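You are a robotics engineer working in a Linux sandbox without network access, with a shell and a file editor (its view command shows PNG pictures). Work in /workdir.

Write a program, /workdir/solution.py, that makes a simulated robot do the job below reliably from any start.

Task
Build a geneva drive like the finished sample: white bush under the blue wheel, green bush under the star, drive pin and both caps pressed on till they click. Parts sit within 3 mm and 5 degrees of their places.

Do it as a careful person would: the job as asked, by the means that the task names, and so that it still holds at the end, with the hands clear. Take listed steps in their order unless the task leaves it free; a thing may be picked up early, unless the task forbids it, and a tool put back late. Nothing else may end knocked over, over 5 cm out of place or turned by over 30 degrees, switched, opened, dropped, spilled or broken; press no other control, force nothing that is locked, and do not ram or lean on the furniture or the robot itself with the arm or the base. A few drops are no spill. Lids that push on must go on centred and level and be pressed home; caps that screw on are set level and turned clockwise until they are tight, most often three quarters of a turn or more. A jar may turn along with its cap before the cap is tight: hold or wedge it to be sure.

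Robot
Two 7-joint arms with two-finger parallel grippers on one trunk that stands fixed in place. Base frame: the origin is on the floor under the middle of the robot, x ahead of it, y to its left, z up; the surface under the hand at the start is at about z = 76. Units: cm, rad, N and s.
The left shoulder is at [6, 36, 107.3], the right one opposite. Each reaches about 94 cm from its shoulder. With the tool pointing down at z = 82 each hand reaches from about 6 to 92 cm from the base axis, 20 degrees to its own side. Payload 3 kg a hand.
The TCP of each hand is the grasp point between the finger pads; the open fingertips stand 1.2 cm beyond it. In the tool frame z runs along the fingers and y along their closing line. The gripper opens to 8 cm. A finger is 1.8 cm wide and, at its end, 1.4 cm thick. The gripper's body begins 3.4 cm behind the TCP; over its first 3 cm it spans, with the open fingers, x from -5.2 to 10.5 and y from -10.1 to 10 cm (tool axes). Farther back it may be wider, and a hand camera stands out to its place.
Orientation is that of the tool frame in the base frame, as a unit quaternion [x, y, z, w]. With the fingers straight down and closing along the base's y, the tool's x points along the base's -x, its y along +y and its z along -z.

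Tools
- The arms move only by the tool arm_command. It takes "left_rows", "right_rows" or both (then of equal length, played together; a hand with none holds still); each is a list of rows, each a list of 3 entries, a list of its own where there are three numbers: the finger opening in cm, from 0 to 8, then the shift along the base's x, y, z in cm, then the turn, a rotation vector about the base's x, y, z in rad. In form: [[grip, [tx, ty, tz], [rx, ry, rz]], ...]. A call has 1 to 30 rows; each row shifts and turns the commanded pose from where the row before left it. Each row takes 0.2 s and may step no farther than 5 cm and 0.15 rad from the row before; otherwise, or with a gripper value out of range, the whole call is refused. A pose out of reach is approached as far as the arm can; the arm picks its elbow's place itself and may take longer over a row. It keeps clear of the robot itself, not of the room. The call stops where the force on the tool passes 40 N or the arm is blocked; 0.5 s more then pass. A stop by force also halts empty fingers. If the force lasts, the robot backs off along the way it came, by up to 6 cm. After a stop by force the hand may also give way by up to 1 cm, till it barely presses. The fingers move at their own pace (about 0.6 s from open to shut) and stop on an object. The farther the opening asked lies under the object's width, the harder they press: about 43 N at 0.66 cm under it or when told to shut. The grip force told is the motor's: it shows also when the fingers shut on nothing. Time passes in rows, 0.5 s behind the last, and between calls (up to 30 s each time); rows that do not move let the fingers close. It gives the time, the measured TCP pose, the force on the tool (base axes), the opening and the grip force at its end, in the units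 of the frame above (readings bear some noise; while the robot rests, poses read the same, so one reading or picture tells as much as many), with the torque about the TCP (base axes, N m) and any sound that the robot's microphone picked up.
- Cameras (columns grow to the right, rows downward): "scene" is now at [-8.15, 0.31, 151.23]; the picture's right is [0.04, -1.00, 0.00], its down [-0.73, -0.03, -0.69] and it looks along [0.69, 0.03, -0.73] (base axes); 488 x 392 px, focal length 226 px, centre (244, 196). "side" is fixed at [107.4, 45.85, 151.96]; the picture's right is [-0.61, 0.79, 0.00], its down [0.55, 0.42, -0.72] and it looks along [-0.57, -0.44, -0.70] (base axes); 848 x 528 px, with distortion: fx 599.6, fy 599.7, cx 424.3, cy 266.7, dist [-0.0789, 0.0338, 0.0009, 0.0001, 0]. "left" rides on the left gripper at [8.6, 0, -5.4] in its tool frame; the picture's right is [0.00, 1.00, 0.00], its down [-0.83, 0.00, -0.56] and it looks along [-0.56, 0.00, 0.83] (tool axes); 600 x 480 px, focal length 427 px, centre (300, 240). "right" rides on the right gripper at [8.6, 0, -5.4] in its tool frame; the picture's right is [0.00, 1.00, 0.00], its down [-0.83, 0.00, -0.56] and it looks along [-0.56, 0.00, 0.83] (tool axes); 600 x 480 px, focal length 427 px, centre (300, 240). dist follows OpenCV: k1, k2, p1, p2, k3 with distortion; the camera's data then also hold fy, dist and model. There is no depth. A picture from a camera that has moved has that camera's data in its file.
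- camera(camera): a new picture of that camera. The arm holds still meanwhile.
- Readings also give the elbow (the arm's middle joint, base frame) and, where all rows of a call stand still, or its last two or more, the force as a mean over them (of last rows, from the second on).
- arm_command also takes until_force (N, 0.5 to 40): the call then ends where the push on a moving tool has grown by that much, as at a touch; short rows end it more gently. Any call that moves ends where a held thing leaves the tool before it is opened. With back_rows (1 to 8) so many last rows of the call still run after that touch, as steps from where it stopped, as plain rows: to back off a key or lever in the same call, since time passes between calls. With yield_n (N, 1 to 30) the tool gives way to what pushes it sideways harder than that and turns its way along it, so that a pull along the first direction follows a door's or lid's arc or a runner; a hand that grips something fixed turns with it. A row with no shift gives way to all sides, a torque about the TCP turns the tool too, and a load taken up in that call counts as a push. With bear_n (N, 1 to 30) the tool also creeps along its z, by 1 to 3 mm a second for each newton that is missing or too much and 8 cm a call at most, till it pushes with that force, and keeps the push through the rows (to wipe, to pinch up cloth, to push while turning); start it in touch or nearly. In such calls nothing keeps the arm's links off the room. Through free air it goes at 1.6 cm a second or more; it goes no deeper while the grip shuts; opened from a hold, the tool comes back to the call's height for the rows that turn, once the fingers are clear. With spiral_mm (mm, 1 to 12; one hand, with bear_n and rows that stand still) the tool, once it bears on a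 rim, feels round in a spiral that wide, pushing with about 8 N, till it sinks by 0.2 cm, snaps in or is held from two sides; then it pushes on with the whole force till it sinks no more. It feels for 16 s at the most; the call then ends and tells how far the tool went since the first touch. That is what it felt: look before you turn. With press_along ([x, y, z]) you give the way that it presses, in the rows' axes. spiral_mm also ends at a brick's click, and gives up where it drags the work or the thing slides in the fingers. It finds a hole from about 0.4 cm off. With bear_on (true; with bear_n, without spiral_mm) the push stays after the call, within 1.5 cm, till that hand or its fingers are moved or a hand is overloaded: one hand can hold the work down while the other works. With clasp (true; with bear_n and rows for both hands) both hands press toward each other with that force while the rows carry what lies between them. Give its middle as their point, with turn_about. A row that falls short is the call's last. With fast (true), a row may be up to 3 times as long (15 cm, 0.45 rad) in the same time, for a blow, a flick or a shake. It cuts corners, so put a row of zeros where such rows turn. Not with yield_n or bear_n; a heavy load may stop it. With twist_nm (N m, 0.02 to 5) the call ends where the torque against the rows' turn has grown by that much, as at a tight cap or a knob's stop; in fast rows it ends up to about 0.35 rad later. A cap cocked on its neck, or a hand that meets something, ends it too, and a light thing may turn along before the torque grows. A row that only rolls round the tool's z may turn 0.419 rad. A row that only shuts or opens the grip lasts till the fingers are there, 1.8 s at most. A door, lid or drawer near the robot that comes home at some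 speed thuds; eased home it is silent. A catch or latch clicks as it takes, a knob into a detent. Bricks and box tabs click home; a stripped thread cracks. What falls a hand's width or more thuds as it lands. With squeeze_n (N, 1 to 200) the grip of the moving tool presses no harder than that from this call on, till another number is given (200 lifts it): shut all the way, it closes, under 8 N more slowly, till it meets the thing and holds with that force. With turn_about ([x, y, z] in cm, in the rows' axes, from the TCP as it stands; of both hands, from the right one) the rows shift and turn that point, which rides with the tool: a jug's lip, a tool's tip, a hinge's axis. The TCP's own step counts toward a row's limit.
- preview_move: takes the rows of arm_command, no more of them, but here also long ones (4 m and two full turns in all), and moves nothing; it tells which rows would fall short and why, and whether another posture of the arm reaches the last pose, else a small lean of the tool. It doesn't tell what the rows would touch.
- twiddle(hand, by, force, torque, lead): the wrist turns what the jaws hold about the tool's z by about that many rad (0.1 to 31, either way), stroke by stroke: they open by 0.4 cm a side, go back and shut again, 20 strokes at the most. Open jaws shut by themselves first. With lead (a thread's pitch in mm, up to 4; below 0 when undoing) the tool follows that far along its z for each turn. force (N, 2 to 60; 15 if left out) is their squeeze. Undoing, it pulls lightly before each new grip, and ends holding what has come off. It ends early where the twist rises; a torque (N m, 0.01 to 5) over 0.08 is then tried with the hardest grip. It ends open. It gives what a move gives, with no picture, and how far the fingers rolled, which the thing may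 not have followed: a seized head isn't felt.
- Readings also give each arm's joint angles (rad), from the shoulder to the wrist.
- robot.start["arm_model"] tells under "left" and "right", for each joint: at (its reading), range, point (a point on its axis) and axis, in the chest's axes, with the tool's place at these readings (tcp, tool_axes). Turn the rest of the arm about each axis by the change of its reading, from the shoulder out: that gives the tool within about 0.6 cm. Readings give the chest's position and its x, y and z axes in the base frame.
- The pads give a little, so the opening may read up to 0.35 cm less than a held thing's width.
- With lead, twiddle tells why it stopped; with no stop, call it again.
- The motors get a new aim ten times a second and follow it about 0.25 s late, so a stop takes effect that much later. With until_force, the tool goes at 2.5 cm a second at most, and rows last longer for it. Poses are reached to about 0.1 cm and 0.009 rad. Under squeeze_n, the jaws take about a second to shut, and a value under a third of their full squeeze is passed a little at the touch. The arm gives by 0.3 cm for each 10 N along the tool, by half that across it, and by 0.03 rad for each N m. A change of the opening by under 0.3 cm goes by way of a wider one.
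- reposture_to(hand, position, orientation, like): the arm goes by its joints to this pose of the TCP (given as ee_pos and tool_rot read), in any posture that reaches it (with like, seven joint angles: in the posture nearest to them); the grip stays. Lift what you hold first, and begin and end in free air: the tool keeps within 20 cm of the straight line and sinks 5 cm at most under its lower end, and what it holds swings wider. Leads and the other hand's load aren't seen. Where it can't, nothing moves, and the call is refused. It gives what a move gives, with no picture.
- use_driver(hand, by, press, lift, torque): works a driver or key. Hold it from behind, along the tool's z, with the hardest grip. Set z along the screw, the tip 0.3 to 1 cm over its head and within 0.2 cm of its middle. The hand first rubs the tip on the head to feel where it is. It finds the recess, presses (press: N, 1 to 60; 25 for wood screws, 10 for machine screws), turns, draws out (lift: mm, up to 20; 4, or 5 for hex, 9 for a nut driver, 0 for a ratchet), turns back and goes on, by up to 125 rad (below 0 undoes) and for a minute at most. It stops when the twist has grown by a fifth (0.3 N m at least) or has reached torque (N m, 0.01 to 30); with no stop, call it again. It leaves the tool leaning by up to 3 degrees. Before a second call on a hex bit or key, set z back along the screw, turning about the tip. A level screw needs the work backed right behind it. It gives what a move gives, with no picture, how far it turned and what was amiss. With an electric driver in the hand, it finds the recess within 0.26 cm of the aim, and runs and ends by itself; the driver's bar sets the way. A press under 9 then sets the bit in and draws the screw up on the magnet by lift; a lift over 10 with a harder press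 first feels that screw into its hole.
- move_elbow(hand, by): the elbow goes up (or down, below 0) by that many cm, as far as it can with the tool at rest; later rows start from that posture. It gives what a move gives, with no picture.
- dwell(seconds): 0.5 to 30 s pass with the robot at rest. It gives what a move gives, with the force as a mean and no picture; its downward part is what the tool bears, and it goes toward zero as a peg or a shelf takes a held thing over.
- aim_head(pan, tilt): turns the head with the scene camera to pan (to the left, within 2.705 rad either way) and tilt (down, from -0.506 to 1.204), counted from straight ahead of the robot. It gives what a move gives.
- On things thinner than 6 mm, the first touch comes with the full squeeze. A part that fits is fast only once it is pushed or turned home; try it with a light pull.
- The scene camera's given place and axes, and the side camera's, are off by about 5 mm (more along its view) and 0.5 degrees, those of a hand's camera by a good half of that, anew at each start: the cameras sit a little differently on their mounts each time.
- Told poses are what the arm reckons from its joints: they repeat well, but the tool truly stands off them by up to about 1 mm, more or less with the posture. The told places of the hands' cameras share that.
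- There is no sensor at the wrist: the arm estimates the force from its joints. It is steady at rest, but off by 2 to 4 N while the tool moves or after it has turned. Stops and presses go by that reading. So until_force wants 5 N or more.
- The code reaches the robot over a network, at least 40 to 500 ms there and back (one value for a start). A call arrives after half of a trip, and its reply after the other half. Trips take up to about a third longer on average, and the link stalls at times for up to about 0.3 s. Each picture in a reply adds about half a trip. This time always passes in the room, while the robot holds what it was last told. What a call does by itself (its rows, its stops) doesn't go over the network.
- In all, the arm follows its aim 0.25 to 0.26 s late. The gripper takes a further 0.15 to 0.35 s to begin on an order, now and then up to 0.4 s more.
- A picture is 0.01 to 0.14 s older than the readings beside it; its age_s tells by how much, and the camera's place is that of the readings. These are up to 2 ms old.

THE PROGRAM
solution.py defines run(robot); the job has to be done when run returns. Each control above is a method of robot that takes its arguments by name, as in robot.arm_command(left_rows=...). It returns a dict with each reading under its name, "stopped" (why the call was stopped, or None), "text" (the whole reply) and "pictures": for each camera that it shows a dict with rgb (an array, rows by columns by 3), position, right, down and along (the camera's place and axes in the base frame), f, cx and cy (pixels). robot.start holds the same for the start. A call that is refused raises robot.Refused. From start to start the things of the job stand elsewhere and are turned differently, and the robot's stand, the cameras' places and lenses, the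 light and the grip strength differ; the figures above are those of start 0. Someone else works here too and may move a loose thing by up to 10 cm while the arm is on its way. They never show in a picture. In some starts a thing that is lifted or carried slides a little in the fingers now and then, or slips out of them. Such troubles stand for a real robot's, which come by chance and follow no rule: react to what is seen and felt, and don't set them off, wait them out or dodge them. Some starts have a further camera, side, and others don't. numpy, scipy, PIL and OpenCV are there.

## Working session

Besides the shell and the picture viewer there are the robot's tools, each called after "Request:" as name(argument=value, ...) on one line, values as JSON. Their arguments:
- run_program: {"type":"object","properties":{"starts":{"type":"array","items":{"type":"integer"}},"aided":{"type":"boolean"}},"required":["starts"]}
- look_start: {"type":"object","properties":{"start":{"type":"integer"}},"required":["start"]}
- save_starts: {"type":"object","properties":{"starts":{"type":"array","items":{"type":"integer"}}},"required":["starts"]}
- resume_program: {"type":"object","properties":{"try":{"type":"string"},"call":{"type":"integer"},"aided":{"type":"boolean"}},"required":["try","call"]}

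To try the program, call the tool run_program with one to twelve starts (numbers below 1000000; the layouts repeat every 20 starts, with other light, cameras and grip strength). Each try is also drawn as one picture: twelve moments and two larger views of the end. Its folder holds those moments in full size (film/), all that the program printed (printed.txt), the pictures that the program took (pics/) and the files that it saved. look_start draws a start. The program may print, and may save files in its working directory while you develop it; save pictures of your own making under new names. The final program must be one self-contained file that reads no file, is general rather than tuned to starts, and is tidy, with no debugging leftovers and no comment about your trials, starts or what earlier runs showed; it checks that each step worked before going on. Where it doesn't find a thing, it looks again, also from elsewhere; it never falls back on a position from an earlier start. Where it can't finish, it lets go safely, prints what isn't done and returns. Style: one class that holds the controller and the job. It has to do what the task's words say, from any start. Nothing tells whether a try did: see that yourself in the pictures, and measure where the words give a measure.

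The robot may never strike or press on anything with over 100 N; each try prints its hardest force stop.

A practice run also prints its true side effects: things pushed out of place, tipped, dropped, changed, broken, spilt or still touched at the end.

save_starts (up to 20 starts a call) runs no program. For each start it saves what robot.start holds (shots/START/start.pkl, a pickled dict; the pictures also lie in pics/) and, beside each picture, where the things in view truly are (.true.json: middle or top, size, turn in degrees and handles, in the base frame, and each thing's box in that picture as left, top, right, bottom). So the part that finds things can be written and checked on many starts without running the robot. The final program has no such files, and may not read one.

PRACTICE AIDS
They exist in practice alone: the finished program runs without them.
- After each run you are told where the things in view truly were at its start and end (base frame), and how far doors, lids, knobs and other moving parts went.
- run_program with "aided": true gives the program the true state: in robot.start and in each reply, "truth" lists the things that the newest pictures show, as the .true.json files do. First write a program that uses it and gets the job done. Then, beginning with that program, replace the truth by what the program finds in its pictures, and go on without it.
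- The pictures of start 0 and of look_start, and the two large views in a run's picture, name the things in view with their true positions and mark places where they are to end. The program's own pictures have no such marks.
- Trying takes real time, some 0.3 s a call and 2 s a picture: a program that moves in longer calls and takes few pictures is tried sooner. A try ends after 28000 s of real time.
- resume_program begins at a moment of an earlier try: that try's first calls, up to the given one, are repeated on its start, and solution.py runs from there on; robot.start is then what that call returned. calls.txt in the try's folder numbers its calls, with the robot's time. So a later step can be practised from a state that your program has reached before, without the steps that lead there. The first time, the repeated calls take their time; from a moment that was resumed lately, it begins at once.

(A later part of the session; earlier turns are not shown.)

View /workdir/dev/m.png

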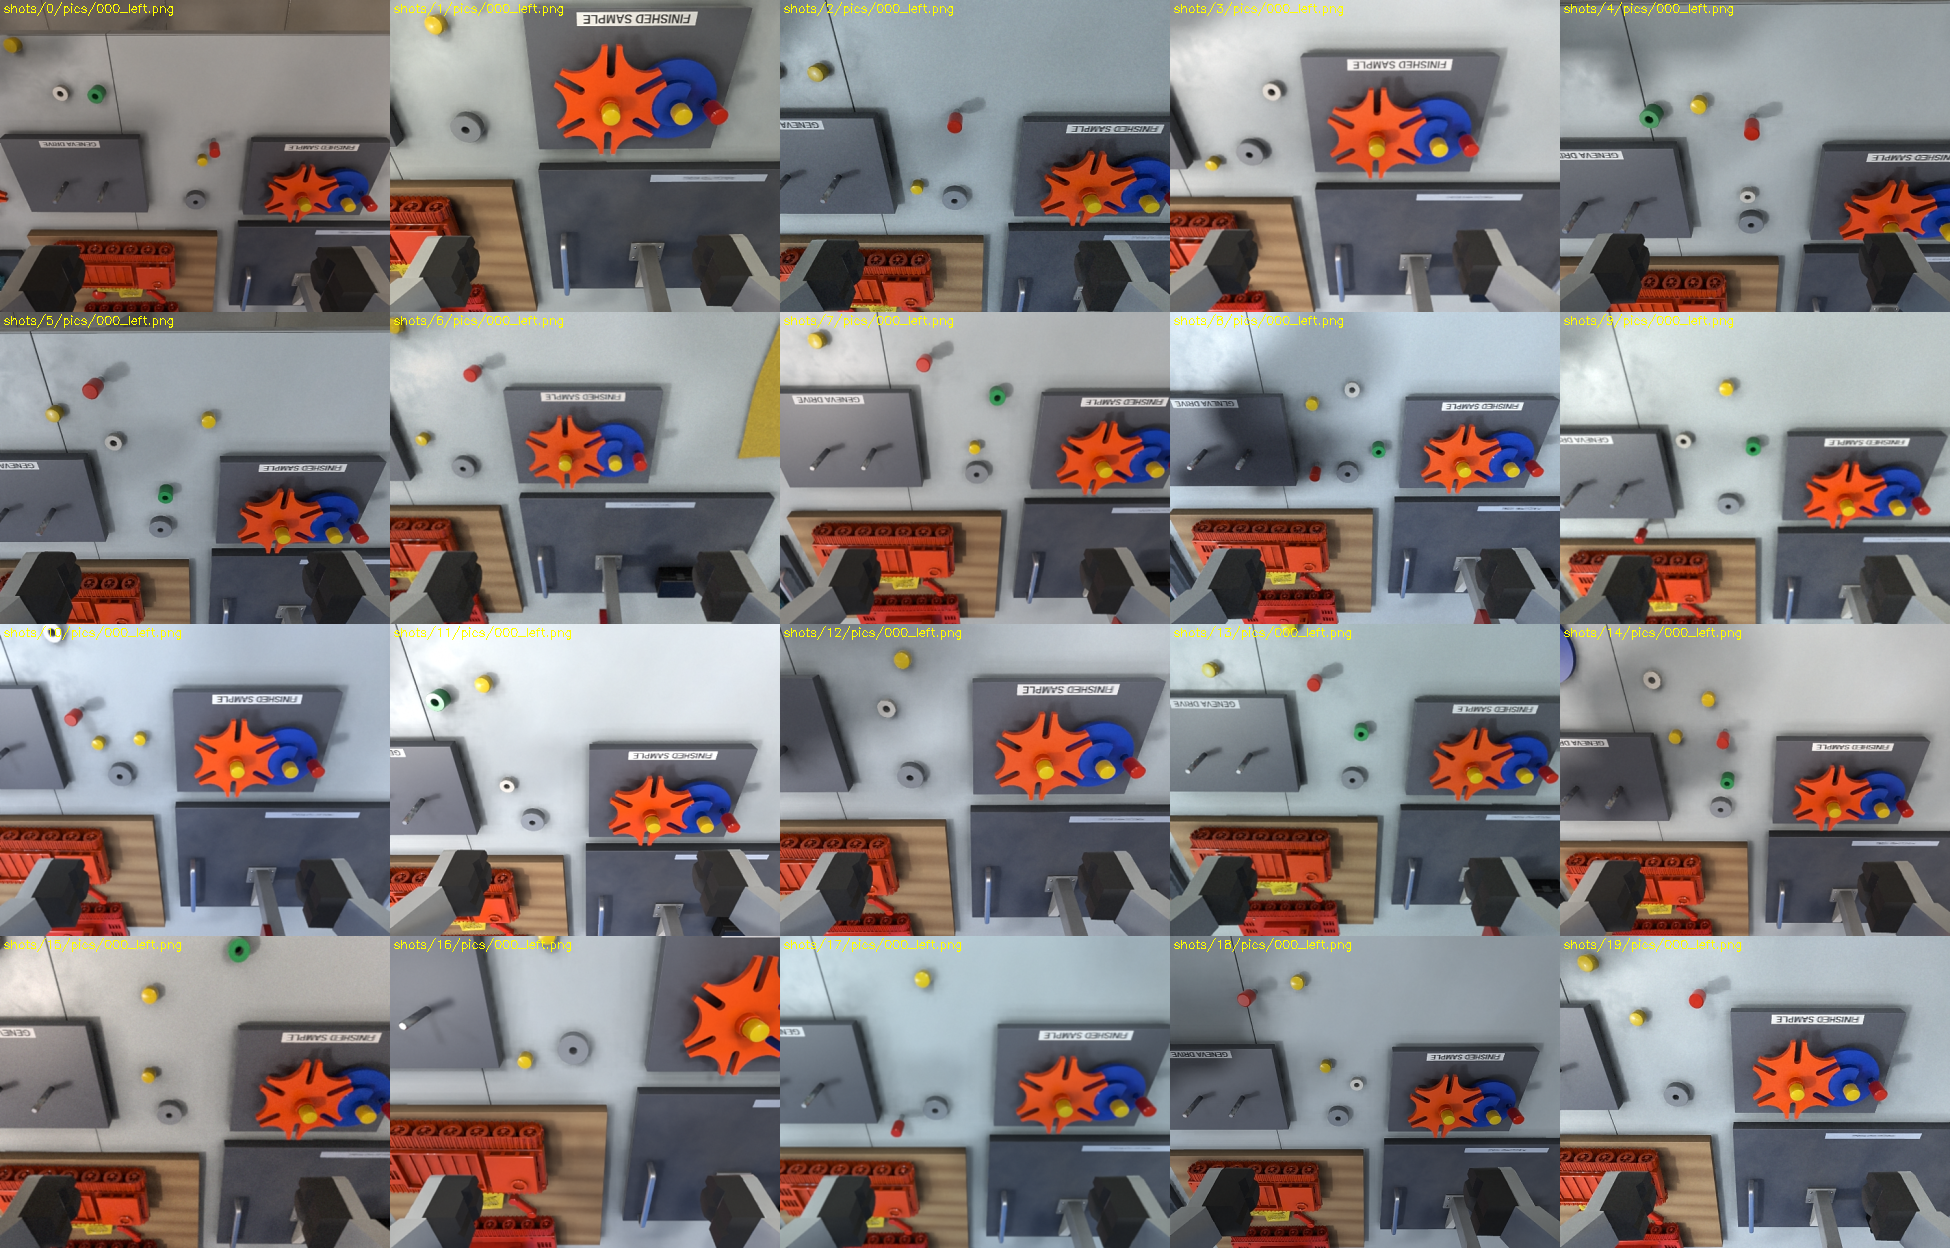

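```bash
cd /workdir; cat > dev/skel.py <<'E'
import numpy as np, cv2, pickle
from scipy.spatial.transform import Rotation as Rot
DOWN = Rot.from_quat([0,1,0,0])
def down(yaw=0.0, pitch=0.0): return Rot.from_euler('z', yaw) * Rot.from_euler('y', pitch) * DOWN
SIDE={'left':1,'right':-1}
def wrap(a,p=2*np.pi): return (a+p/2)%p-p/2
def block(x,y,z,st=0.9):
    g=[np.linspace(a,b,int(np.ceil((b-a)/st))+1) for a,b in (x,y,z)]
    P=np.stack(np.meshgrid(*g),-1).reshape(-1,3)
    return P[((P==P.min(0))|(P==P.max(0))).any(1)]
BODY=np.vstack([block((-2.1,2.1),(-10.2,10.2),(-6,-3.4)),block((-3.1,3.1),(-10.3,10.3),(-11,-7),1.4),block((-5.3,-2),(-1.9,1.9),(-7.5,-3.4)),block((6.6,10.6),(-2.2,2.2),(-7.5,-3.4))])
def fingers(w):
    f=np.vstack([block((-.9,.9),(w/2,w/2+1.4),(-.7,1.2),.5),block((-1.05,1.05),(w/2+.6,w/2+2.6),(-3.4,-2),.8)])
    return np.vstack([f,f*[1,-1,1]])
def clearance(P,obs):
    best=9
    for (cx,cy,hx,hy,r,top) in obs:
        d=np.hypot(np.maximum(np.abs(P[:,0]-cx)-hx,0),np.maximum(np.abs(P[:,1]-cy)-hy,0))-r
        best=min(best,np.maximum(d,P[:,2]-top).min())
    return best
def reach(h,p,R):
    s=np.array([6,36*SIDE[h],107.3]); z=R.apply([0,0,1]); d=np.array(p)-20.7*z-s
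    a=d@z; u=d-a*z; L=np.hypot(a,np.linalg.norm(u)-8.8); u/=np.linalg.norm(u)
    x=-R.apply([1,0,0]); q=np.arctan2(-np.cross(u,x)@z,u@x)*SIDE[h]
    return L,wrap(q+0.785)-0.785
class B:
    def __init__(s, robot):
        s.r = robot; s.last = robot.start; s.grip={'left':8.,'right':8.}
        s.cmd={h:(np.array(s.last[h+'_ee_pos'],float),Rot.from_quat(s.last[h+'_tool_rot'])) for h in SIDE}
        s.n=0; s.truth=robot.start['truth']
    def pose(s,h): return np.array(s.last[h+'_ee_pos'],float),Rot.from_quat(s.last[h+'_tool_rot'])
    def rows(s,h,way,step):
        p0,R0=s.cmd[h]; rows=[]
        for p,R in way:
            p=np.array(p,float)
            e0=(R0*DOWN.inv()).as_euler('ZYX'); e1=(R*DOWN.inv()).as_euler('ZYX')
            az=lambda p:np.arctan2(p[1]-36*SIDE[h],p[0]-6)-.785*SIDE[h]
            e0[0]=az(p0)+wrap(e0[0]-az(p0)); e1[0]=az(p)+wrap(e1[0]-az(p))
            n=int(max(1,np.ceil(np.linalg.norm(p-p0)/step),np.ceil(np.linalg.norm(e1-e0)/0.14)))
            Rp=R0
            for i in range(1,n+1):
                Ri=Rot.from_euler('ZYX',e0+(e1-e0)*i/n)*DOWN
                rows.append([s.grip[h],((p-p0)/n).tolist(),(Ri*Rp.inv()).as_rotvec().tolist()]); Rp=Ri
            p0,R0=p,R
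        s.cmd[h]=(p0,R0)
        return rows
    def go(s,ways,step=4.0,hold=1,**kw):
        rows={h:s.rows(h,w,step) for h,w in ways.items()}
        n=max(map(len,rows.values()))+hold
        for h in rows: rows[h]+=[[s.grip[h],[0,0,0],[0,0,0]]]*(n-len(rows[h]))
        for i in range(0,n,30):
            s.last=s.r.arm_command(**{h+'_rows':r[i:i+30] for h,r in rows.items()},**kw)
            if s.last.get('heard'): print('  HEARD',s.last['heard'])
            if s.last['stopped']:
                print('  STOP',s.last['stopped'])
                for h in ways: s.cmd[h]=s.pose(h)
                return False
        for h in ways:
            e=s.pose(h)[0]-s.cmd[h][0]
            if np.linalg.norm(e)>.25: print('  OFF',h,e.round(2),s.last['text'][:200].split('\n')[0])
        return True
    def shot(s,h,name=''):
        r=s.r.camera(camera=h); p=r['pictures'][h]; s.n+=1
        d=dict(p); d['truth']=r.get('truth'); d['hand']=h; d['last']={k:v for k,v in s.last.items() if k not in('pictures','text','truth')}
        d['rgb']=cv2.imencode('.png',p['rgb'])[1]
        pickle.dump(d,open(f'shot_{s.n:03d}_{name}.pkl','wb'))
        return r
def run(robot):
    b=B(robot); T0=robot.start['truth']
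    names=['short bush','drive wheel','long bush','star wheel','drive pin','shaft cap','shaft cap']
    st=[[x for x in T0 if x['name']==n][-1 if i==6 else 0] for i,n in enumerate(names)]
    def upd(t):
        for i,n in enumerate(names[:5]):
            for x in t:
                if x['name']==n: st[i]=x
        c=[x for x in t if x['name']=='shaft cap']
        if len(c)==2: st[5],st[6]=c
    def show(i,h,tag):
        o=st[i]; p,R=b.pose(h); l=b.last
        print(tag,l['t'],o['centre'],'yaw',o['yaw'],'tilt',o['tilt'],'rel',R.inv().apply(np.array(o['centre'])-p).round(2),'tcp',p,'F',l[h+'_ft_force'],'w',l[h+'_gripper_width'],l[h+'_gripper_force'])
    bd=np.array([x for x in T0 if x['name']=='geneva drive board'][0]['centre'][:2])
    def view(target,dist,yaw,pitch):
        R=down(yaw,pitch); return np.array(target,float)-dist*R.apply([-0.5623,0,0.827])-R.apply([8.6,0,-5.4]),R
    park={h:([38,44*SIDE[h],102],down()) for h in SIDE}
    b.go({h:[view([60,18*SIDE[h],76],48,0,.35)] for h in SIDE})
    for h in SIDE: b.shot(h,'survey')
    for h,o in (('right','left'),('left','right')):
        az=np.arctan2(bd[1]-36*SIDE[h],bd[0]-6); sg=SIDE[h]
        for j,(dist,yaw,pitch) in enumerate([(34,0,.15),(22,1.5*sg,0),(21,0,-.3),(21,-1.5*sg,0),(22,-2.9*sg,0.0),(22,-2.9*sg,.45)]):
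            p,R=view([*bd,78],dist,az+yaw,pitch)
            while reach(h,p,R)[0]>70.5: p[:2]-=.5*np.array([np.cos(az),np.sin(az)])
            if j==0: b.go({o:[(b.cmd[o][0]+[0,0,3],b.cmd[o][1]),park[o]]})
            b.go({h:[(p,R)]},hold=2); b.shot(h,'cal')
    W=bd+[.8,4.5]; S=bd+[.8,-2.5]
    spec=[(2.2,.6,0,1.1,W,83,78.55,None),(1.6,2.45,1.8,4.5,W,83,79.1,(90,360)),(2.2,1.3,.55,1.1,S,83,78.3,None),(2.2,1.45,.8,6.1,S,83,80.1,(30,60)),(1.7,3.4,2.25,.85,None,79.85,79.25,None),(1.8,.8,0,.9,W,83,82.1,None),(1.8,.8,0,.9,S,83,82.1,None)]
    prev='left'
    for i,(dia,g,floor,rad,tgt,ztop,zend,sym) in enumerate(spec):
      for attempt in range(3):
        o=st[i]; c=np.array(o['centre'][:2]); z0=o['foot_top_z'][0]
        print('##',names[i],o['centre'],o['tilt'])
        if o['tilt']>8 or z0<75: break
        if i==4: a=np.radians(st[1]['yaw']); tgt=W+3.5*np.array([np.cos(a),np.sin(a)])
        obs=[(*bd,8,11,0,78),(*W,0,0,.4,83),(*S,0,0,.4,83),(bd[0]+.5,bd[1]+40,8,11,0,78),(bd[0]+1.3,bd[1]+37.5,0,0,6.1,80.9),(bd[0]+1.3,bd[1]+42.7,0,5.3,.9,83.7),(bd[0]+6,bd[1]+20,0,0,1.9,77.4),(bd[0]+32,bd[1],20,90,0,78),(bd[0]+36,bd[1],20,90,0,83.2)]
        for j,x in enumerate(st):
            if j==i: continue
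            f,t=x['foot_top_z']
            if j in(1,3): obs+=[(*x['centre'][:2],0,0,spec[j][3],f+.8),(*x['centre'][:2],0,0,1.1,t)]+([(*x['centre'][:2],0,0,2.45,f+1.8)] if j==1 else [])
            else: obs.append((*x['centre'][:2],0,0,spec[j][3],t))
        w=dia+1.2; G=np.vstack([BODY,fingers(w)]); Gp=np.vstack([BODY,fingers(dia+.7)]); best=None; yaws=np.radians(np.arange(0,360,10))
        for h in SIDE:
            for lean in (0,-.15,.15,-.3,.3):
                d=(g-floor-.15-.9*abs(np.sin(lean)))/np.cos(lean); d=1.2-d
                def cost(xy,z,yaw,G):
                    R=down(yaw,lean); p=np.array([*xy,z+g])-R.apply([0,0,d]); L,q=reach(h,p,R)
                    if L>70.8 or not -3.3<q<1.75: return 99,p,R
                    cl=clearance(R.apply(G)+p,obs)
                    return (50 if cl<.12 else 0)+3*max(0,.9-cl)+.3*max(0,L-67)+.1*abs(q+.3),p,R
                A=[cost(c,z0,y,G) for y in yaws]
                dl=np.radians(sym[0]-o['yaw']) if sym else 0
                Bc=[cost(tgt,zend,y+dl,Gp) for y in yaws]
                for ia,a in enumerate(A):
                    for ib,bb in enumerate(Bc):
                        if sym and ((ib-ia)*10)%sym[1]: continue
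                        t=a[0]+bb[0]+4*abs(lean)+(.2 if h!=prev else 0)
                        if best is None or t<best[0]: best=(t,h,lean,a,bb)
        t,h,lean,(_,pg,Rg),(_,pp,Rp)=best; print(' plan',round(t,2),h,lean,np.round(reach(h,pg,Rg),2),np.round(reach(h,pp,Rp),2))
        if t>40: print('NO PLAN'); break
        if prev!=h: b.go({prev:[park[prev]]})
        prev=h; up=lambda z:np.array([0,0,z])
        b.grip[h]=8
        b.go({h:[([*pg[:2],88],Rg)]},hold=2); upd(b.shot(h,f'far{i}')['truth']); show(i,h,' far')
        if np.linalg.norm(np.array(st[i]['centre'][:2])-c)>.25: print('MOVED'); continue
        b.grip[h]=w
        b.go({h:[(pg+up(3),Rg)]},step=2.5,hold=2); upd(b.shot(h,f'near{i}')['truth'])
        if np.linalg.norm(np.array(st[i]['centre'][:2])-c)>.25: print('MOVED'); b.go({h:[([*pg[:2],88],Rg)]}); continue
        b.go({h:[(pg,Rg)]},step=1)
        b.grip[h]=0; b.go({h:[]},hold=3); upd(b.shot(h,f'grip{i}')['truth']); show(i,h,' grip')
        zc=84.6+pg[2]-z0
        ok=b.go({h:[([*pg[:2],zc],Rg),([*pp[:2],zc],Rp),(pp+up(ztop+.6-zend),Rp)]},step=2.5,hold=2)
        upd(b.shot(h,f'over{i}')['truth']); show(i,h,' over')
        if not ok or b.last[h+'_gripper_width']<dia-.5:
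            print('DROPPED',b.last['text'][:400]); b.grip[h]=8
            p,R=b.cmd[h]; b.go({h:[([*p[:2],95],R)]},hold=4); upd(b.shot(h,f'lost{i}')['truth']); show(i,h,' lost')
            if st[i]['centre'][2]>75:
                for y in (0,-1.2*SIDE[h]):
                    b.go({h:[([*st[i]['centre'][:2],88],down(y))]},hold=2); upd(b.shot(h,f'lost{i}')['truth'])
            continue
        e=np.array([*(tgt-np.array(st[i]['centre'][:2])),0])
        if np.linalg.norm(e)>.14: print('SLID',e); pp=pp+e; b.go({h:[(pp+up(ztop+.6-zend),Rp)]})
        if i<4:
            ok=b.go({h:[(pp,Rp)]},step=.35,until_force=12)
        else:
            ok=b.go({h:[(pp+up(.5 if i==4 else .15),Rp)]},step=.3,until_force=12); show(i,h,' touch')
            ok=b.go({h:[]},hold=10,bear_n=16); b.cmd[h]=b.pose(h); print([l for l in b.last['text'].split('\n') if not l.startswith(('left','right','chest','head'))])
        upd(b.last['truth']); show(i,h,' in')
        b.grip[h]=dia+.7; b.go({h:[]},hold=2)
        b.go({h:[([*b.cmd[h][0][:2],90],Rp)]},step=2.5,hold=2); upd(b.shot(h,f'done{i}')['truth']); show(i,h,' done'); print(' cmd err',(b.pose(h)[0]-b.cmd[h][0]).round(2))
        break
    b.go({prev:[park[prev]]})
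E
cp dev/skel.py solution.py
```

```text
(no output)
```

Request:
run_program(starts=[0,1,3,9,11,17], aided=true)

```text
start 0: the program ran to its end; ended at 193 s after 128 calls; force stops 3, the hardest at 40 N; side effects: none; picture: runs/004_start0/film.png
truly, at the start (base frame, cm): short bush middle [55.0, 12.2, 76.5], turned 91.0 degrees; long bush middle [55.0, 17.6, 77.0], turned -112.0 degrees; drive wheel middle [56.4, -10.9, 77.5], turned -16.0 degrees; star wheel middle [74.5, -9.7, 77.0], turned -72.0 degrees; drive pin middle [63.2, 34.9, 78.2], turned 129.0 degrees; shaft cap middle [48.3, 7.6, 76.7], turned -61.0 degrees; shaft cap middle [66.8, 33.1, 76.7], turned -2.0 degrees; geneva drive board middle [70.0, 12.0, 79.5], turned -90.0 degrees; pin rest middle [76.0, 32.0, 76.7], turned -90.0 degrees; finished geneva sample middle [70.5, 52.0, 79.8], turned -90.0 degrees
truly, at the end (base frame, cm): short bush middle [70.9, 16.5, 78.6], turned 100.0 degrees; long bush middle [70.8, 9.5, 79.1], turned -133.0 degrees; drive wheel middle [70.9, 16.5, 80.5], turned 88.0 degrees; star wheel middle [70.8, 9.5, 81.0], turned -90.0 degrees; drive pin middle [71.0, 20.0, 81.4], turned 89.0 degrees; shaft cap middle [70.9, 16.5, 82.9], turned -52.0 degrees; shaft cap middle [70.8, 9.5, 82.9], turned -4.0 degrees; finished geneva sample middle [70.5, 52.0, 79.8], turned -90.0 degrees
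w 1 (left hand): the force on the tool passed its limit at 40 N (the readings are from after the stop); the commanded pose is now the measured one
 grip 158.4 [48.3, 7.6, 76.7] yaw -62.0 tilt 0 rel [-0.12 -0.04  0.53] tcp [48.25  7.72 77.23] F [0.4, -1.8, -0.5] w 2.13 0.3
 over 162.5 [70.8, 16.5, 83.4] yaw -51.0 tilt 2 rel [-0.05  0.    1.53] tcp [70.76 16.53 84.93] F [0.1, 0.0, -0.7] w 1.64 43.2
  HEARD snap
  STOP stopped in row 6 (left hand): the force on the tool changed by as much as was asked; the commanded pose now lies on the row's line, as far along as the tool got
 touch 164.3 [70.8, 16.5, 83.4] yaw -51.0 tilt 2 rel [-0.05 -0.02  1.  ] tcp [70.77 16.55 84.4 ] F [-0.4, 2.0, -1.3] w 1.64 43.1
['t: 166.8', 'stops so far: 2, the hardest at 40 N']
 in 166.8 [70.8, 16.5, 82.9] yaw -52.0 tilt 1 rel [-0.04 -0.02  1.49] tcp [70.78 16.54 84.39] F [-10.9, 4.9, 16.3] w 1.64 43.1
  OFF left [-0.01 -0.02 -0.83] t: 170.6
 done 170.6 [70.9, 16.5, 82.9] yaw -52.0 tilt 0 rel [-0.1   0.05  6.27] tcp [70.77 16.52 89.17] F [-1.7, 0.6, -0.9] w 2.54 0.2
 cmd err [-0.01 -0.02 -0.83]
## shaft cap [66.8, 33.1, 76.7] 0
 plan 1.99 left 0 [52.88 -0.65] [61.29 -0.31]
  OFF left [ 0.04 -0.04 -0.86] t: 172.8
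 far 172.8 [66.8, 33.1, 76.7] yaw -2.0 tilt 0 rel [ 0.06 -0.04 10.44] tcp [66.84 33.06 87.14] F [-0.2, 0.3, -1.2] w 7.98 0.0
  OFF left [ 0.02 -0.01 -0.84] t: 174.7
  STOP stopped in row 1 (left hand): the force on the tool passed its limit at 40 N (the readings are from after the stop); the commanded pose is now the measured one
 grip 177.1 [66.9, 33.1, 76.7] yaw -2.0 tilt 0 rel [0.08 0.03 0.52] tcp [66.94 33.03 77.22] F [-0.7, 1.3, -0.4] w 1.72 43.2
 over 181.2 [70.8, 9.6, 83.6] yaw -2.0 tilt 2 rel [-0.01  0.05  1.26] tcp [70.76  9.57 84.86] F [-2.4, -0.2, 0.2] w 1.69 43.0
  HEARD snap
  STOP stopped in row 6 (left hand): the force on the tool changed by as much as was asked; the commanded pose now lies on the row's line, as far along as the tool got
 touch 183.1 [70.8, 9.6, 83.6] yaw -2.0 tilt 2 rel [0.08 0.05 0.56] tcp [70.83  9.51 84.16] F [0.9, 1.7, 0.5] w 1.69 43.3
['t: 185.7', 'stops so far: 3, the hardest at 40 N']
 in 185.7 [70.8, 9.5, 82.9] yaw -4.0 tilt 1 rel [ 0.04 -0.02  1.25] tcp [70.83  9.49 84.15] F [-6.7, 3.2, 15.9] w 1.69 42.8
  OFF left [ 0.04  0.06 -0.95] t: 189.2
 done 189.2 [70.8, 9.5, 82.9] yaw -4.0 tilt 0 rel [-0.   -0.07  6.15] tcp [70.87  9.55 89.05] F [1.9, 2.0, 0.5] w 2.49 0.0
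 cmd err [ 0.04  0.06 -0.95]
  OFF left [-0.07 -0.05 -0.98] t: 192.7

start 1: the program ran to its end; ended at 258 s after 142 calls; force stops 2, the hardest at 40 N; side effects: none; picture: runs/004_start1/film.png
truly, at the start (base frame, cm): short bush middle [48.3, 30.8, 76.5], turned -175.0 degrees; long bush middle [45.9, 10.7, 77.0], turned 31.0 degrees; drive wheel middle [45.1, -16.3, 77.5], turned 174.0 degrees; star wheel middle [70.2, -20.9, 77.0], turned 87.0 degrees; drive pin middle [49.3, 25.5, 78.2], turned -64.0 degrees; shaft cap middle [54.0, 21.7, 76.7], turned 1.0 degrees; shaft cap middle [45.7, 2.4, 76.7], turned -114.0 degrees; finished geneva sample middle [60.5, 42.0, 79.8], turned -90.0 degrees; pin rest middle [66.0, 22.0, 76.7], turned -90.0 degrees; geneva drive board middle [60.0, 2.0, 79.5], turned -90.0 degrees; model carrier middle [82.1, 5.2, 80.5], turned -91.0 degrees; brake model middle [86.6, 53.2, 87.2], turned -90.0 degrees; model railcar middle [97.2, -26.8, 80.2], turned -93.0 degrees; printed hatch middle [95.8, -1.5, 78.4], turned -90.0 degrees
truly, at the end (base frame, cm): short bush middle [60.8, 6.5, 78.6], turned 76.0 degrees; long bush middle [60.8, -0.5, 79.1], turned 22.0 degrees; drive wheel middle [60.8, 6.5, 80.5], turned 87.0 degrees; star wheel middle [60.8, -0.5, 81.0], turned 151.0 degrees; drive pin middle [61.0, 10.0, 81.4], turned -74.0 degrees; shaft cap middle [60.8, 6.5, 82.9], turned -19.0 degrees; shaft cap middle [60.8, -0.5, 82.9], turned -104.0 degrees; finished geneva sample middle [60.5, 42.0, 79.8], turned -90.0 degrees; pin rest middle [66.0, 22.0, 76.7], turned -90.0 degrees
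0.358, 2.801, 0.258, 0.995, -0.452]
left_elbow: [-3.71, 25.99, 136.9]
right_ee_pos: [60.8, 6.51, 84.88]
right_tool_rot: [-0.
 lost 200.7 [53.9, 21.8, 76.7] yaw 0.0 tilt 0 rel [-7.37 15.03 18.24] tcp [60.77  6.5  94.91] F [0.5, 1.0, 0.4] w 8.0 0.2
## shaft cap [53.9, 21.8, 76.7] 0
 plan 1.96 right 0 [66.91 -0.34] [60.63 -0.21]
 far 209.7 [53.9, 21.8, 76.7] yaw 0.0 tilt 0 rel [ 0.05 -0.06 11.25] tcp [53.85 21.92 87.95] F [-0.4, 0.8, -0.9] w 8.0 0.0
 grip 216.4 [53.8, 21.9, 76.8] yaw 0.0 tilt 0 rel [-0.02  0.08  0.52] tcp [53.87 21.86 77.32] F [-0.2, -0.6, 0.0] w 1.72 29.8
 over 220.6 [60.7, 6.5, 84.3] yaw -20.0 tilt 0 rel [0.08 0.06 0.58] tcp [60.8   6.52 84.88] F [0.0, -2.1, 0.4] w 1.72 30.2
 touch 223.2 [60.7, 6.5, 84.3] yaw -20.0 tilt 0 rel [ 0.12  0.11 -0.74] tcp [60.86  6.52 83.56] F [-0.2, -2.2, 1.2] w 1.72 29.7
  HEARD snap
['t: 226.1', 'heard: snap', 'stops so far: 1, the hardest at 40 N']
 in 226.1 [60.8, 6.5, 82.9] yaw -20.0 tilt 0 rel [0.04 0.03 0.49] tcp [60.85  6.51 83.39] F [-3.6, -7.4, 16.9] w 1.72 30.2
  OFF right [-0.09  0.11 -0.78] t: 230.5
 done 230.5 [60.8, 6.5, 82.9] yaw -19.0 tilt 0 rel [ 0.   -0.12  6.32] tcp [60.76  6.62 89.22] F [0.5, 1.1, 1.0] w 2.52 0.0
 cmd err [-0.09  0.11 -0.78]
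## shaft cap [45.7, 2.4, 76.7] 0
 plan 1.99 right 0 [47.35  0.07] [56.58 -0.3 ]
  OFF right [-0.06  0.04 -0.81] t: 233.3
 far 233.3 [45.7, 2.4, 76.7] yaw -114.0 tilt 0 rel [-0.09 -0.07 10.49] tcp [45.64  2.44 87.19] F [-0.6, 1.0, 0.1] w 8.0 0.0
  OFF right [-0.1   0.02 -0.76] t: 235.9
  STOP stopped in row 4 (right hand): the force on the tool passed its limit at 40 N (the readings are from after the stop); the commanded pose is now the measured one
 grip 239.9 [45.6, 2.4, 76.8] yaw -114.0 tilt 0 rel [ 0.04 -0.05  0.49] tcp [45.6   2.47 77.29] F [0.3, 0.3, 0.5] w 1.72 29.9
 over 244.2 [60.8, -0.5, 84.3] yaw -104.0 tilt 0 rel [0.02 0.01 0.62] tcp [60.82 -0.49 84.92] F [-1.5, 1.9, 0.9] w 1.72 29.8
 touch 246.8 [60.8, -0.5, 84.3] yaw -104.0 tilt 0 rel [ 0.04  0.04 -0.66] tcp [60.86 -0.5  83.64] F [0.4, 0.1, 0.6] w 1.72 29.7
  HEARD snap
['t: 249.7', 'heard: snap', 'stops so far: 2, the hardest at 40 N']
 in 249.7 [60.8, -0.5, 82.9] yaw -104.0 tilt 0 rel [0.06 0.04 0.53] tcp [60.87 -0.48 83.43] F [-5.0, -4.1, 15.2] w 1.72 29.7
  OFF right [ 0.01 -0.04 -0.69] t: 253.6
 done 253.6 [60.8, -0.5, 82.9] yaw -104.0 tilt 0 rel [0.02 0.07 6.41] tcp [60.88 -0.52 89.31] F [0.1, 0.0, -0.4] w 2.52 0.1
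 cmd err [ 0.01 -0.04 -0.69]
  OFF right [-0.05 -0.06 -0.81] t: 257.8

start 3: the program ran to its end; ended at 212 s after 144 calls; force stops 1, the hardest at 40 N; side effects: none; picture: runs/004_start3/film.png
truly, at the start (base frame, cm): short bush middle [57.0, 21.7, 76.5], turned 163.0 degrees; long bush middle [44.4, 0.5, 77.0], turned -128.0 degrees; drive wheel middle [44.3, -19.5, 77.5], turned 99.0 degrees; star wheel middle [64.3, -29.0, 77.0], turned 171.0 degrees; drive pin middle [42.8, 15.3, 78.2], turned 170.0 degrees; shaft cap middle [67.9, 11.1, 76.7], turned 76.0 degrees; shaft cap middle [42.4, 7.0, 76.7], turned 171.0 degrees; finished geneva sample middle [60.5, 37.0, 79.8], turned -90.0 degrees; geneva drive board middle [60.0, -3.0, 79.5], turned -90.0 degrees; pin rest middle [66.0, 17.0, 76.7], turned -90.0 degrees; model carrier middle [82.1, 0.2, 80.5], turned -91.0 degrees; hand wheel middle [94.8, 39.4, 96.7], turned to -0.0 degrees (shut 0.0, open 360.0); brake model middle [86.6, 48.2, 87.2], turned -90.0 degrees
truly, at the end (base frame, cm): short bush middle [60.8, 1.5, 78.6], turned 82.0 degrees; long bush middle [60.8, -5.5, 79.1], turned -128.0 degrees; drive wheel middle [60.8, 1.5, 80.5], turned 90.0 degrees; star wheel middle [60.8, -5.5, 81.0], turned -150.0 degrees; drive pin middle [60.8, 5.0, 81.4], turned 161.0 degrees; shaft cap middle [60.8, 1.5, 82.9], turned -95.0 degrees; shaft cap middle [60.8, -5.5, 82.9], turned 159.0 degrees; finished geneva sample middle [60.5, 37.0, 79.8], turned -90.0 degrees
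truly, parts that move: hand wheel turns from 0 (shut) to 360 (open) degrees: -0 at the start, -0 to -0 on the way, -0 at the end
6  1.44 89.05] F [0.4, -0.2, -3.3] w 2.52 0.0
 cmd err [-0.22 -0.23 -0.95]
## shaft cap [42.4, 7.0, 76.7] 0
 plan 1.96 right 0 [48.43 -0.35] [54.01 -0.36]
  OFF right [-0.25 -0.24 -0.92] t: 175.4
 far 175.4 [42.4, 7.0, 76.7] yaw 171.0 tilt 0 rel [-0.36 -0.19 10.38] tcp [42.15  6.76 87.08] F [2.4, 0.7, -0.2] w 7.97 0.1
  OFF right [-0.22 -0.21 -0.89] t: 177.3
  STOP stopped in row 4 (right hand): the force on the tool passed its limit at 40 N (the readings are from after the stop); the commanded pose is now the measured one
 grip 180.2 [42.3, 7.0, 76.8] yaw 171.0 tilt 0 rel [-0.26  0.01  0.42] tcp [42.22  6.76 77.22] F [0.0, 0.4, -2.3] w 1.73 32.7
  STOP stopped in row 11 (right hand): the held thing left the tool; the commanded pose is now the measured one
 over 183.0 [45.4, 5.3, 76.7] yaw 168.0 tilt 0 rel [-0.61 10.18  9.36] tcp [53.72 -0.63 86.04] F [3.5, -0.9, -3.7] w 0.0 25.5
DROPPED t: 183.0
left_ee_pos: [38.01, 44.23, 101.74]
left_tool_rot: [0.001, 1.0, -0.002, -0.001]
left_ft_force: [0.7, -0.8, 1.9]
left_torque: [0.03, 0.06, -0.25]
left_gripper_width: 2.9
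left_gripper_force: 0.1
left_joint angles: [-0.497, -0.646, 0.251, 2.806, 0.185, 0.976, -0.403]
left_elbow: [-4.12, 28.19, 137.31]
right_ee_pos: [53.72, -0.63, 86.04]
right_tool_rot: [-0.483, 0.876, 0.0, -0.002]
right_ft_f
 lost 185.0 [45.4, 5.3, 76.7] yaw 168.0 tilt 0 rel [-0.69 10.16 18.27] tcp [53.67 -0.66 94.96] F [1.0, -2.7, -3.1] w 7.97 0.1
## shaft cap [45.4, 5.3, 76.7] 0
 plan 1.96 right 0 [49.16 -0.24] [54.01 -0.36]
 far 192.2 [45.4, 5.3, 76.7] yaw 168.0 tilt 0 rel [-0.04  0.   11.17] tcp [45.37  5.28 87.87] F [2.5, -1.4, -1.7] w 7.97 0.2
 grip 197.4 [45.4, 5.3, 76.8] yaw 168.0 tilt 0 rel [-0.07 -0.01  0.43] tcp [45.36  5.24 77.23] F [0.0, -1.5, -1.5] w 1.7 33.1
 over 201.1 [60.8, -5.5, 84.3] yaw 158.0 tilt 0 rel [-0.1  -0.04  0.5 ] tcp [60.7  -5.55 84.8 ] F [-0.6, -0.9, -2.9] w 1.7 32.7
 touch 202.9 [60.8, -5.5, 84.3] yaw 158.0 tilt 0 rel [-0.09 -0.02 -0.82] tcp [60.73 -5.56 83.48] F [-0.2, -0.5, -0.8] w 1.7 32.7
  HEARD snap
  OFF right [-0.03 -0.08 -0.29] t: 205.4
['t: 205.4', 'heard: snap', 'stops so far: 1, the hardest at 40 N']
 in 205.4 [60.8, -5.5, 82.9] yaw 158.0 tilt 1 rel [-0.08  0.03  0.41] tcp [60.77 -5.58 83.31] F [-6.8, -5.5, 16.8] w 1.7 32.5
  OFF right [-0.06  0.08 -0.74] t: 209.2
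 done 209.2 [60.8, -5.5, 82.9] yaw 159.0 tilt 0 rel [-0.08 -0.09  6.36] tcp [60.71 -5.5  89.26] F [1.5, 0.9, -1.4] w 2.5 0.1
 cmd err [-0.06  0.08 -0.74]
  OFF right [-0.12  0.05 -0.76] t: 212.4

start 9: the program ran to its end; ended at 211 s after 135 calls; force stops 2, the hardest at 40 N; side effects: none; picture: runs/004_start9/film.png
truly, at the start (base frame, cm): short bush middle [63.8, 6.2, 76.5], turned 6.0 degrees; long bush middle [64.6, 16.2, 77.0], turned -179.0 degrees; drive wheel middle [56.0, -28.6, 77.5], turned 92.0 degrees; star wheel middle [70.3, -30.3, 77.0], turned -73.0 degrees; drive pin middle [80.9, -3.1, 78.2], turned 162.0 degrees; shaft cap middle [56.7, -12.0, 76.7], turned -114.0 degrees; shaft cap middle [56.1, 12.9, 76.7], turned 50.0 degrees; finished geneva sample middle [70.5, 32.0, 79.8], turned -90.0 degrees; geneva drive board middle [70.0, -8.0, 79.5], turned -90.0 degrees; pin rest middle [76.0, 12.0, 76.7], turned -90.0 degrees
truly, at the end (base frame, cm): short bush middle [70.8, -3.5, 78.6], turned 13.0 degrees; long bush middle [70.8, -10.5, 79.1], turned -174.0 degrees; drive wheel middle [70.8, -3.5, 80.5], turned 87.0 degrees; star wheel middle [70.8, -10.5, 81.0], turned -30.0 degrees; drive pin middle [71.0, -0.1, 81.4], turned 94.0 degrees; shaft cap middle [70.8, -3.5, 82.9], turned -116.0 degrees; shaft cap middle [70.8, -10.5, 82.9], turned 29.0 degrees; finished geneva sample middle [70.5, 32.0, 79.8], turned -90.0 degrees
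.41 -0.95] t: 167.4
 far 167.4 [56.7, -12.0, 76.7] yaw -114.0 tilt 0 rel [-0.33  0.14 10.35] tcp [ 56.66 -12.41  87.05] F [2.6, -3.4, 0.7] w 7.99 0.1
  OFF right [-0.02 -0.38 -0.93] t: 169.5
  OFF right [-0.02 -0.41 -0.08] t: 171.3
  STOP stopped in row 1 (right hand): the force on the tool passed its limit at 40 N (the readings are from after the stop); the commanded pose is now the measured one
 grip 172.4 [57.0, -12.2, 76.8] yaw -115.0 tilt 0 rel [-0.28  0.02  0.47] tcp [ 56.8  -12.4   77.27] F [0.1, -2.5, 0.7] w 1.7 44.0
 over 176.2 [71.0, -3.3, 84.2] yaw -116.0 tilt 0 rel [-0.26  0.09  0.73] tcp [70.86 -3.54 84.93] F [1.0, -2.0, -0.1] w 1.7 44.5
SLID [-0.2 -0.2  0. ]
 touch 179.3 [71.0, -3.3, 84.2] yaw -116.0 tilt 0 rel [-0.57  0.11 -0.53] tcp [70.64 -3.75 83.67] F [-0.8, -0.7, 2.5] w 1.7 44.2
  HEARD snap
['t: 182.0', 'heard: snap', 'stops so far: 1, the hardest at 40 N']
 in 182.0 [70.8, -3.5, 82.9] yaw -116.0 tilt 0 rel [-0.26  0.07  0.68] tcp [70.64 -3.72 83.58] F [-8.7, -4.6, 15.6] w 1.7 44.0
  OFF right [-0.01  0.03 -0.85] t: 186.0
 done 186.0 [70.8, -3.5, 82.9] yaw -116.0 tilt 0 rel [-0.28  0.05  6.25] tcp [70.63 -3.69 89.15] F [0.2, -0.6, -0.5] w 2.52 0.0
 cmd err [-0.01  0.03 -0.85]
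## shaft cap [56.1, 12.9, 76.7] 0
 plan 1.95 right 0 [61.9  -0.27] [60.92 -0.32]
  OFF right [ 0.01  0.01 -0.87] t: 188.7
 far 188.7 [56.1, 12.9, 76.7] yaw 50.0 tilt 0 rel [-0.04  0.02 10.43] tcp [56.11 12.91 87.13] F [-1.1, -1.0, 0.4] w 7.99 0.1
  OFF right [ 0.03 -0.05 -0.87] t: 190.8
  STOP stopped in row 4 (right hand): the force on the tool passed its limit at 40 N (the readings are from after the stop); the commanded pose is now the measured one
 grip 194.1 [56.1, 12.9, 76.8] yaw 50.0 tilt 0 rel [0.01 0.08 0.45] tcp [56.17 12.87 77.25] F [-0.9, -0.8, 1.2] w 1.7 43.8
 over 198.8 [70.7, -10.5, 84.4] yaw 30.0 tilt 1 rel [0.07 0.04 0.53] tcp [ 70.78 -10.49  84.93] F [-0.2, -1.3, -0.2] w 1.7 43.7
 touch 200.9 [70.7, -10.5, 84.4] yaw 30.0 tilt 1 rel [ 0.07  0.08 -0.75] tcp [ 70.81 -10.51  83.65] F [1.2, -0.8, 0.7] w 1.7 43.7
  HEARD snap
['t: 203.5', 'heard: snap', 'stops so far: 2, the hardest at 40 N']
 in 203.5 [70.8, -10.5, 82.9] yaw 29.0 tilt 0 rel [0.03 0.03 0.47] tcp [ 70.84 -10.5   83.37] F [-4.2, -4.2, 17.2] w 1.7 44.4
  OFF right [-0.12  0.   -0.88] t: 207.1
 done 207.1 [70.8, -10.5, 82.9] yaw 29.0 tilt 0 rel [-0.09 -0.04  6.22] tcp [ 70.72 -10.5   89.12] F [-0.1, 0.1, 0.0] w 2.52 0.0
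 cmd err [-0.12  0.   -0.88]
  OFF right [-0.18 -0.03 -0.91] t: 210.8

start 11: the program ran to its end; ended at 204 s after 132 calls; force stops 1, the hardest at 40 N; side effects: none; picture: runs/004_start11/film.png
truly, at the start (base frame, cm): short bush middle [64.2, 8.9, 76.5], turned 137.0 degrees; long bush middle [51.3, 2.7, 77.0], turned 150.0 degrees; drive wheel middle [48.5, -19.7, 77.5], turned -104.0 degrees; star wheel middle [64.2, -28.2, 77.0], turned -164.0 degrees; drive pin middle [49.5, -10.2, 78.2], turned 150.0 degrees; shaft cap middle [53.6, -9.9, 76.7], turned -176.0 degrees; shaft cap middle [49.4, 8.5, 76.7], turned 93.0 degrees; finished geneva sample middle [65.5, 32.0, 79.8], turned -90.0 degrees; pin rest middle [71.0, 12.0, 76.7], turned -90.0 degrees; geneva drive board middle [65.0, -8.0, 79.5], turned -90.0 degrees
truly, at the end (base frame, cm): short bush middle [65.8, -3.5, 78.6], turned 126.0 degrees; long bush middle [65.8, -10.5, 79.1], turned 146.0 degrees; drive wheel middle [65.8, -3.5, 80.5], turned 89.0 degrees; star wheel middle [65.8, -10.5, 81.0], turned -150.0 degrees; drive pin middle [65.8, -0.1, 81.4], turned 161.0 degrees; shaft cap middle [65.8, -3.5, 82.9], turned -85.0 degrees; shaft cap middle [65.8, -10.5, 82.9], turned 73.0 degrees; finished geneva sample middle [65.5, 32.0, 79.8], turned -90.0 degrees
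 ] [59.34 -0.37]
  OFF right [-0.12 -0.08 -0.76] t: 161.8
 far 161.8 [53.6, -9.9, 76.7] yaw -176.0 tilt 0 rel [-0.07  0.11 10.54] tcp [53.48 -9.98 87.24] F [-1.2, 2.3, -3.6] w 7.99 0.0
  OFF right [-0.17 -0.11 -0.78] t: 163.7
 grip 167.0 [53.6, -9.9, 76.8] yaw -176.0 tilt 0 rel [-0.03  0.02  0.42] tcp [53.56 -9.9  77.22] F [-1.6, 2.0, 12.2] w 1.73 27.9
  OFF right [-0.14 -0.11 -0.79] t: 171.6
 over 171.6 [65.7, -3.5, 83.7] yaw -85.0 tilt 0 rel [-0.11  0.04  0.46] tcp [65.66 -3.61 84.16] F [-1.8, -0.9, -0.1] w 1.73 28.4
  HEARD snap
  STOP stopped in row 6 (right hand): the force on the tool changed by as much as was asked; the commanded pose now lies on the row's line, as far along as the tool got
 touch 173.7 [65.7, -3.5, 83.7] yaw -85.0 tilt 0 rel [-0.07  0.11 -0.4 ] tcp [65.74 -3.62 83.3 ] F [1.1, 1.8, -1.3] w 1.73 28.6
['t: 176.3']
 in 176.3 [65.8, -3.5, 82.9] yaw -85.0 tilt 0 rel [-0.03  0.04  0.2 ] tcp [65.81 -3.55 83.1 ] F [-4.7, -2.0, 15.1] w 1.73 27.8
  OFF right [-0.02 -0.06 -0.79] t: 180.3
 done 180.3 [65.8, -3.5, 82.9] yaw -85.0 tilt 0 rel [-0.09  0.02  6.31] tcp [65.79 -3.61 89.21] F [1.3, 0.2, -0.1] w 2.52 0.1
 cmd err [-0.02 -0.06 -0.79]
## shaft cap [49.4, 8.5, 76.7] 0
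 plan 1.96 right 0 [54.16 -0.25] [56.3 -0.3]
  OFF right [-0.07 -0.05 -0.82] t: 182.8
 far 182.8 [49.4, 8.5, 76.7] yaw 93.0 tilt 0 rel [-0.15 -0.08 10.48] tcp [49.33  8.45 87.18] F [2.3, 0.0, 0.2] w 7.99 0.1
  OFF right [-0.06 -0.01 -0.76] t: 184.8
  STOP stopped in row 4 (right hand): the force on the tool passed its limit at 40 N (the readings are from after the stop); the commanded pose is now the measured one
 grip 187.8 [49.3, 8.6, 76.8] yaw 93.0 tilt 0 rel [-0.05  0.09  0.42] tcp [49.35  8.51 77.22] F [1.1, 1.4, -1.5] w 1.73 27.8
 over 192.1 [65.8, -10.5, 84.5] yaw 73.0 tilt 0 rel [-0.09  0.04  0.46] tcp [ 65.76 -10.59  84.96] F [1.3, 2.0, -1.4] w 1.73 27.9
 touch 194.1 [65.8, -10.5, 84.5] yaw 73.0 tilt 0 rel [-0.09  0.05 -0.92] tcp [ 65.76 -10.59  83.58] F [1.1, -1.2, 1.1] w 1.73 28.1
  HEARD snap
  OFF right [ 0.   -0.06 -0.34] t: 196.7
['t: 196.7', 'heard: snap', 'stops so far: 1, the hardest at 40 N']
 in 196.7 [65.8, -10.5, 82.9] yaw 73.0 tilt 0 rel [-0.04  0.05  0.36] tcp [ 65.8  -10.56  83.26] F [-6.4, -3.3, 15.6] w 1.73 28.0
  OFF right [-0.09  0.02 -0.8 ] t: 200.4
 done 200.4 [65.8, -10.5, 82.9] yaw 73.0 tilt 0 rel [-0.12 -0.08  6.3 ] tcp [ 65.71 -10.54  89.2 ] F [1.0, -0.4, -0.4] w 2.52 0.1
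 cmd err [-0.09  0.02 -0.8 ]
  OFF right [-0.07  0.   -0.79] t: 203.8

start 17: the program ran to its end; ended at 212 s after 143 calls; force stops 1, the hardest at 40 N; side effects: none; picture: runs/004_start17/film.png
truly, at the start (base frame, cm): short bush middle [61.2, -6.3, 76.5], turned -35.0 degrees; long bush middle [57.1, 4.3, 77.0], turned -147.0 degrees; drive wheel middle [55.9, -19.5, 77.5], turned -123.0 degrees; star wheel middle [71.2, -20.9, 77.0], turned 178.0 degrees; drive pin middle [83.0, 16.4, 78.2], turned -72.0 degrees; shaft cap middle [60.9, -2.0, 76.7], turned -95.0 degrees; shaft cap middle [61.9, 22.1, 76.7], turned -152.0 degrees; finished geneva sample middle [75.5, 42.0, 79.8], turned -90.0 degrees; pin rest middle [81.0, 22.0, 76.7], turned -90.0 degrees; geneva drive board middle [75.0, 2.0, 79.5], turned -90.0 degrees
truly, at the end (base frame, cm): short bush middle [75.8, 6.5, 78.6], turned -25.0 degrees; long bush middle [75.9, -0.5, 79.1], turned -132.0 degrees; drive wheel middle [75.8, 6.5, 80.5], turned 78.0 degrees; star wheel middle [75.8, -0.5, 81.0], turned -150.0 degrees; drive pin middle [76.5, 9.8, 81.4], turned -102.0 degrees; shaft cap middle [75.8, 6.5, 82.9], turned -105.0 degrees; shaft cap middle [75.9, -0.5, 82.9], turned -151.0 degrees; finished geneva sample middle [75.5, 42.0, 79.8], turned -90.0 degrees
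.0
  OFF left [-0.22 -0.27 -0.93] t: 173.7
  OFF left [-0.18 -0.25 -0.1 ] t: 175.2
  OFF left [ 0.02 -0.3  -0.12] t: 176.7
 grip 176.7 [60.9, -2.3, 76.7] yaw -95.0 tilt 0 rel [ 0.02 -0.01  0.53] tcp [60.92 -2.3  77.23] F [-0.9, 5.8, 14.9] w 1.75 29.1
  OFF left [-0.19 -0.3  -0.72] t: 180.2
 over 180.2 [75.6, 6.2, 83.7] yaw -105.0 tilt 0 rel [ 0.01 -0.01  0.53] tcp [75.61  6.2  84.23] F [1.3, 1.8, 2.5] w 1.75 28.2
SLID [0.2 0.3 0. ]
  OFF left [-0.19 -0.3  -0.91] t: 181.3
  HEARD snap
  STOP stopped in row 6 (left hand): the force on the tool changed by as much as was asked; the commanded pose now lies on the row's line, as far along as the tool got
 touch 183.2 [75.6, 6.2, 83.7] yaw -105.0 tilt 0 rel [-0.07 -0.36 -0.35] tcp [75.83  6.48 83.35] F [0.8, -0.2, -0.9] w 1.75 28.9
['t: 185.8']
 in 185.8 [75.8, 6.5, 82.9] yaw -105.0 tilt 0 rel [ 0.05 -0.01  0.43] tcp [75.84  6.47 83.33] F [-7.9, 2.5, 15.5] w 1.75 29.3
  OFF left [ 0.03 -0.02 -1.01] t: 188.9
 done 188.9 [75.8, 6.5, 82.9] yaw -105.0 tilt 0 rel [ 0.06 -0.01  6.09] tcp [75.87  6.45 88.99] F [1.3, 0.6, -1.4] w 2.55 0.1
 cmd err [ 0.03 -0.02 -1.01]
## shaft cap [61.9, 22.1, 76.7] 0
 plan 2.38 left -0.15 [47.04 -0.31] [ 6.703e+01 -4.000e-02]
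  OFF left [ 0.04 -0.01 -1.07] t: 191.4
 far 191.4 [61.9, 22.1, 76.7] yaw -152.0 tilt 0 rel [ 1.45  0.03 10.13] tcp [61.85 22.14 86.93] F [1.6, -0.7, -0.7] w 8.02 0.1
  OFF left [ 0.02 -0.04 -1.01] t: 193.2
  STOP stopped in row 1 (left hand): the force on the tool passed its limit at 40 N (the readings are from after the stop); the commanded pose is now the measured one
 grip 195.8 [61.9, 21.9, 76.7] yaw -152.0 tilt 0 rel [-0.09 -0.07  0.67] tcp [61.78 22.05 77.35] F [0.2, 0.5, -1.2] w 2.01 0.4
 over 200.1 [75.9, -0.5, 83.8] yaw -151.0 tilt 2 rel [-0.06 -0.03  1.28] tcp [75.7  -0.35 85.06] F [-0.3, -0.8, 0.4] w 1.67 29.0
  OFF left [-0.02  0.09  0.5 ] t: 202.0
 touch 202.0 [75.9, -0.5, 83.8] yaw -151.0 tilt 2 rel [-0.19 -0.02  0.45] tcp [75.69 -0.36 84.22] F [-5.4, 3.5, 7.5] w 1.67 29.1
  HEARD snap
  OFF left [-0.05  0.05  0.41] t: 204.5
['t: 204.5', 'heard: snap', 'stops so far: 1, the hardest at 40 N']
 in 204.5 [75.9, -0.5, 82.9] yaw -151.0 tilt 0 rel [-0.07  0.03  1.26] tcp [75.66 -0.4  84.13] F [-10.0, 6.0, 14.4] w 1.67 29.3
  OFF left [ 0.11  0.02 -1.01] t: 208.2
 done 208.2 [75.9, -0.5, 82.9] yaw -151.0 tilt 0 rel [ 0.72 -0.05  6.05] tcp [75.77 -0.38 88.99] F [-0.1, -0.5, -0.5] w 2.51 0.1
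 cmd err [ 0.11  0.02 -1.01]
  OFF left [ 0.1   0.05 -0.95] t: 212.2
```

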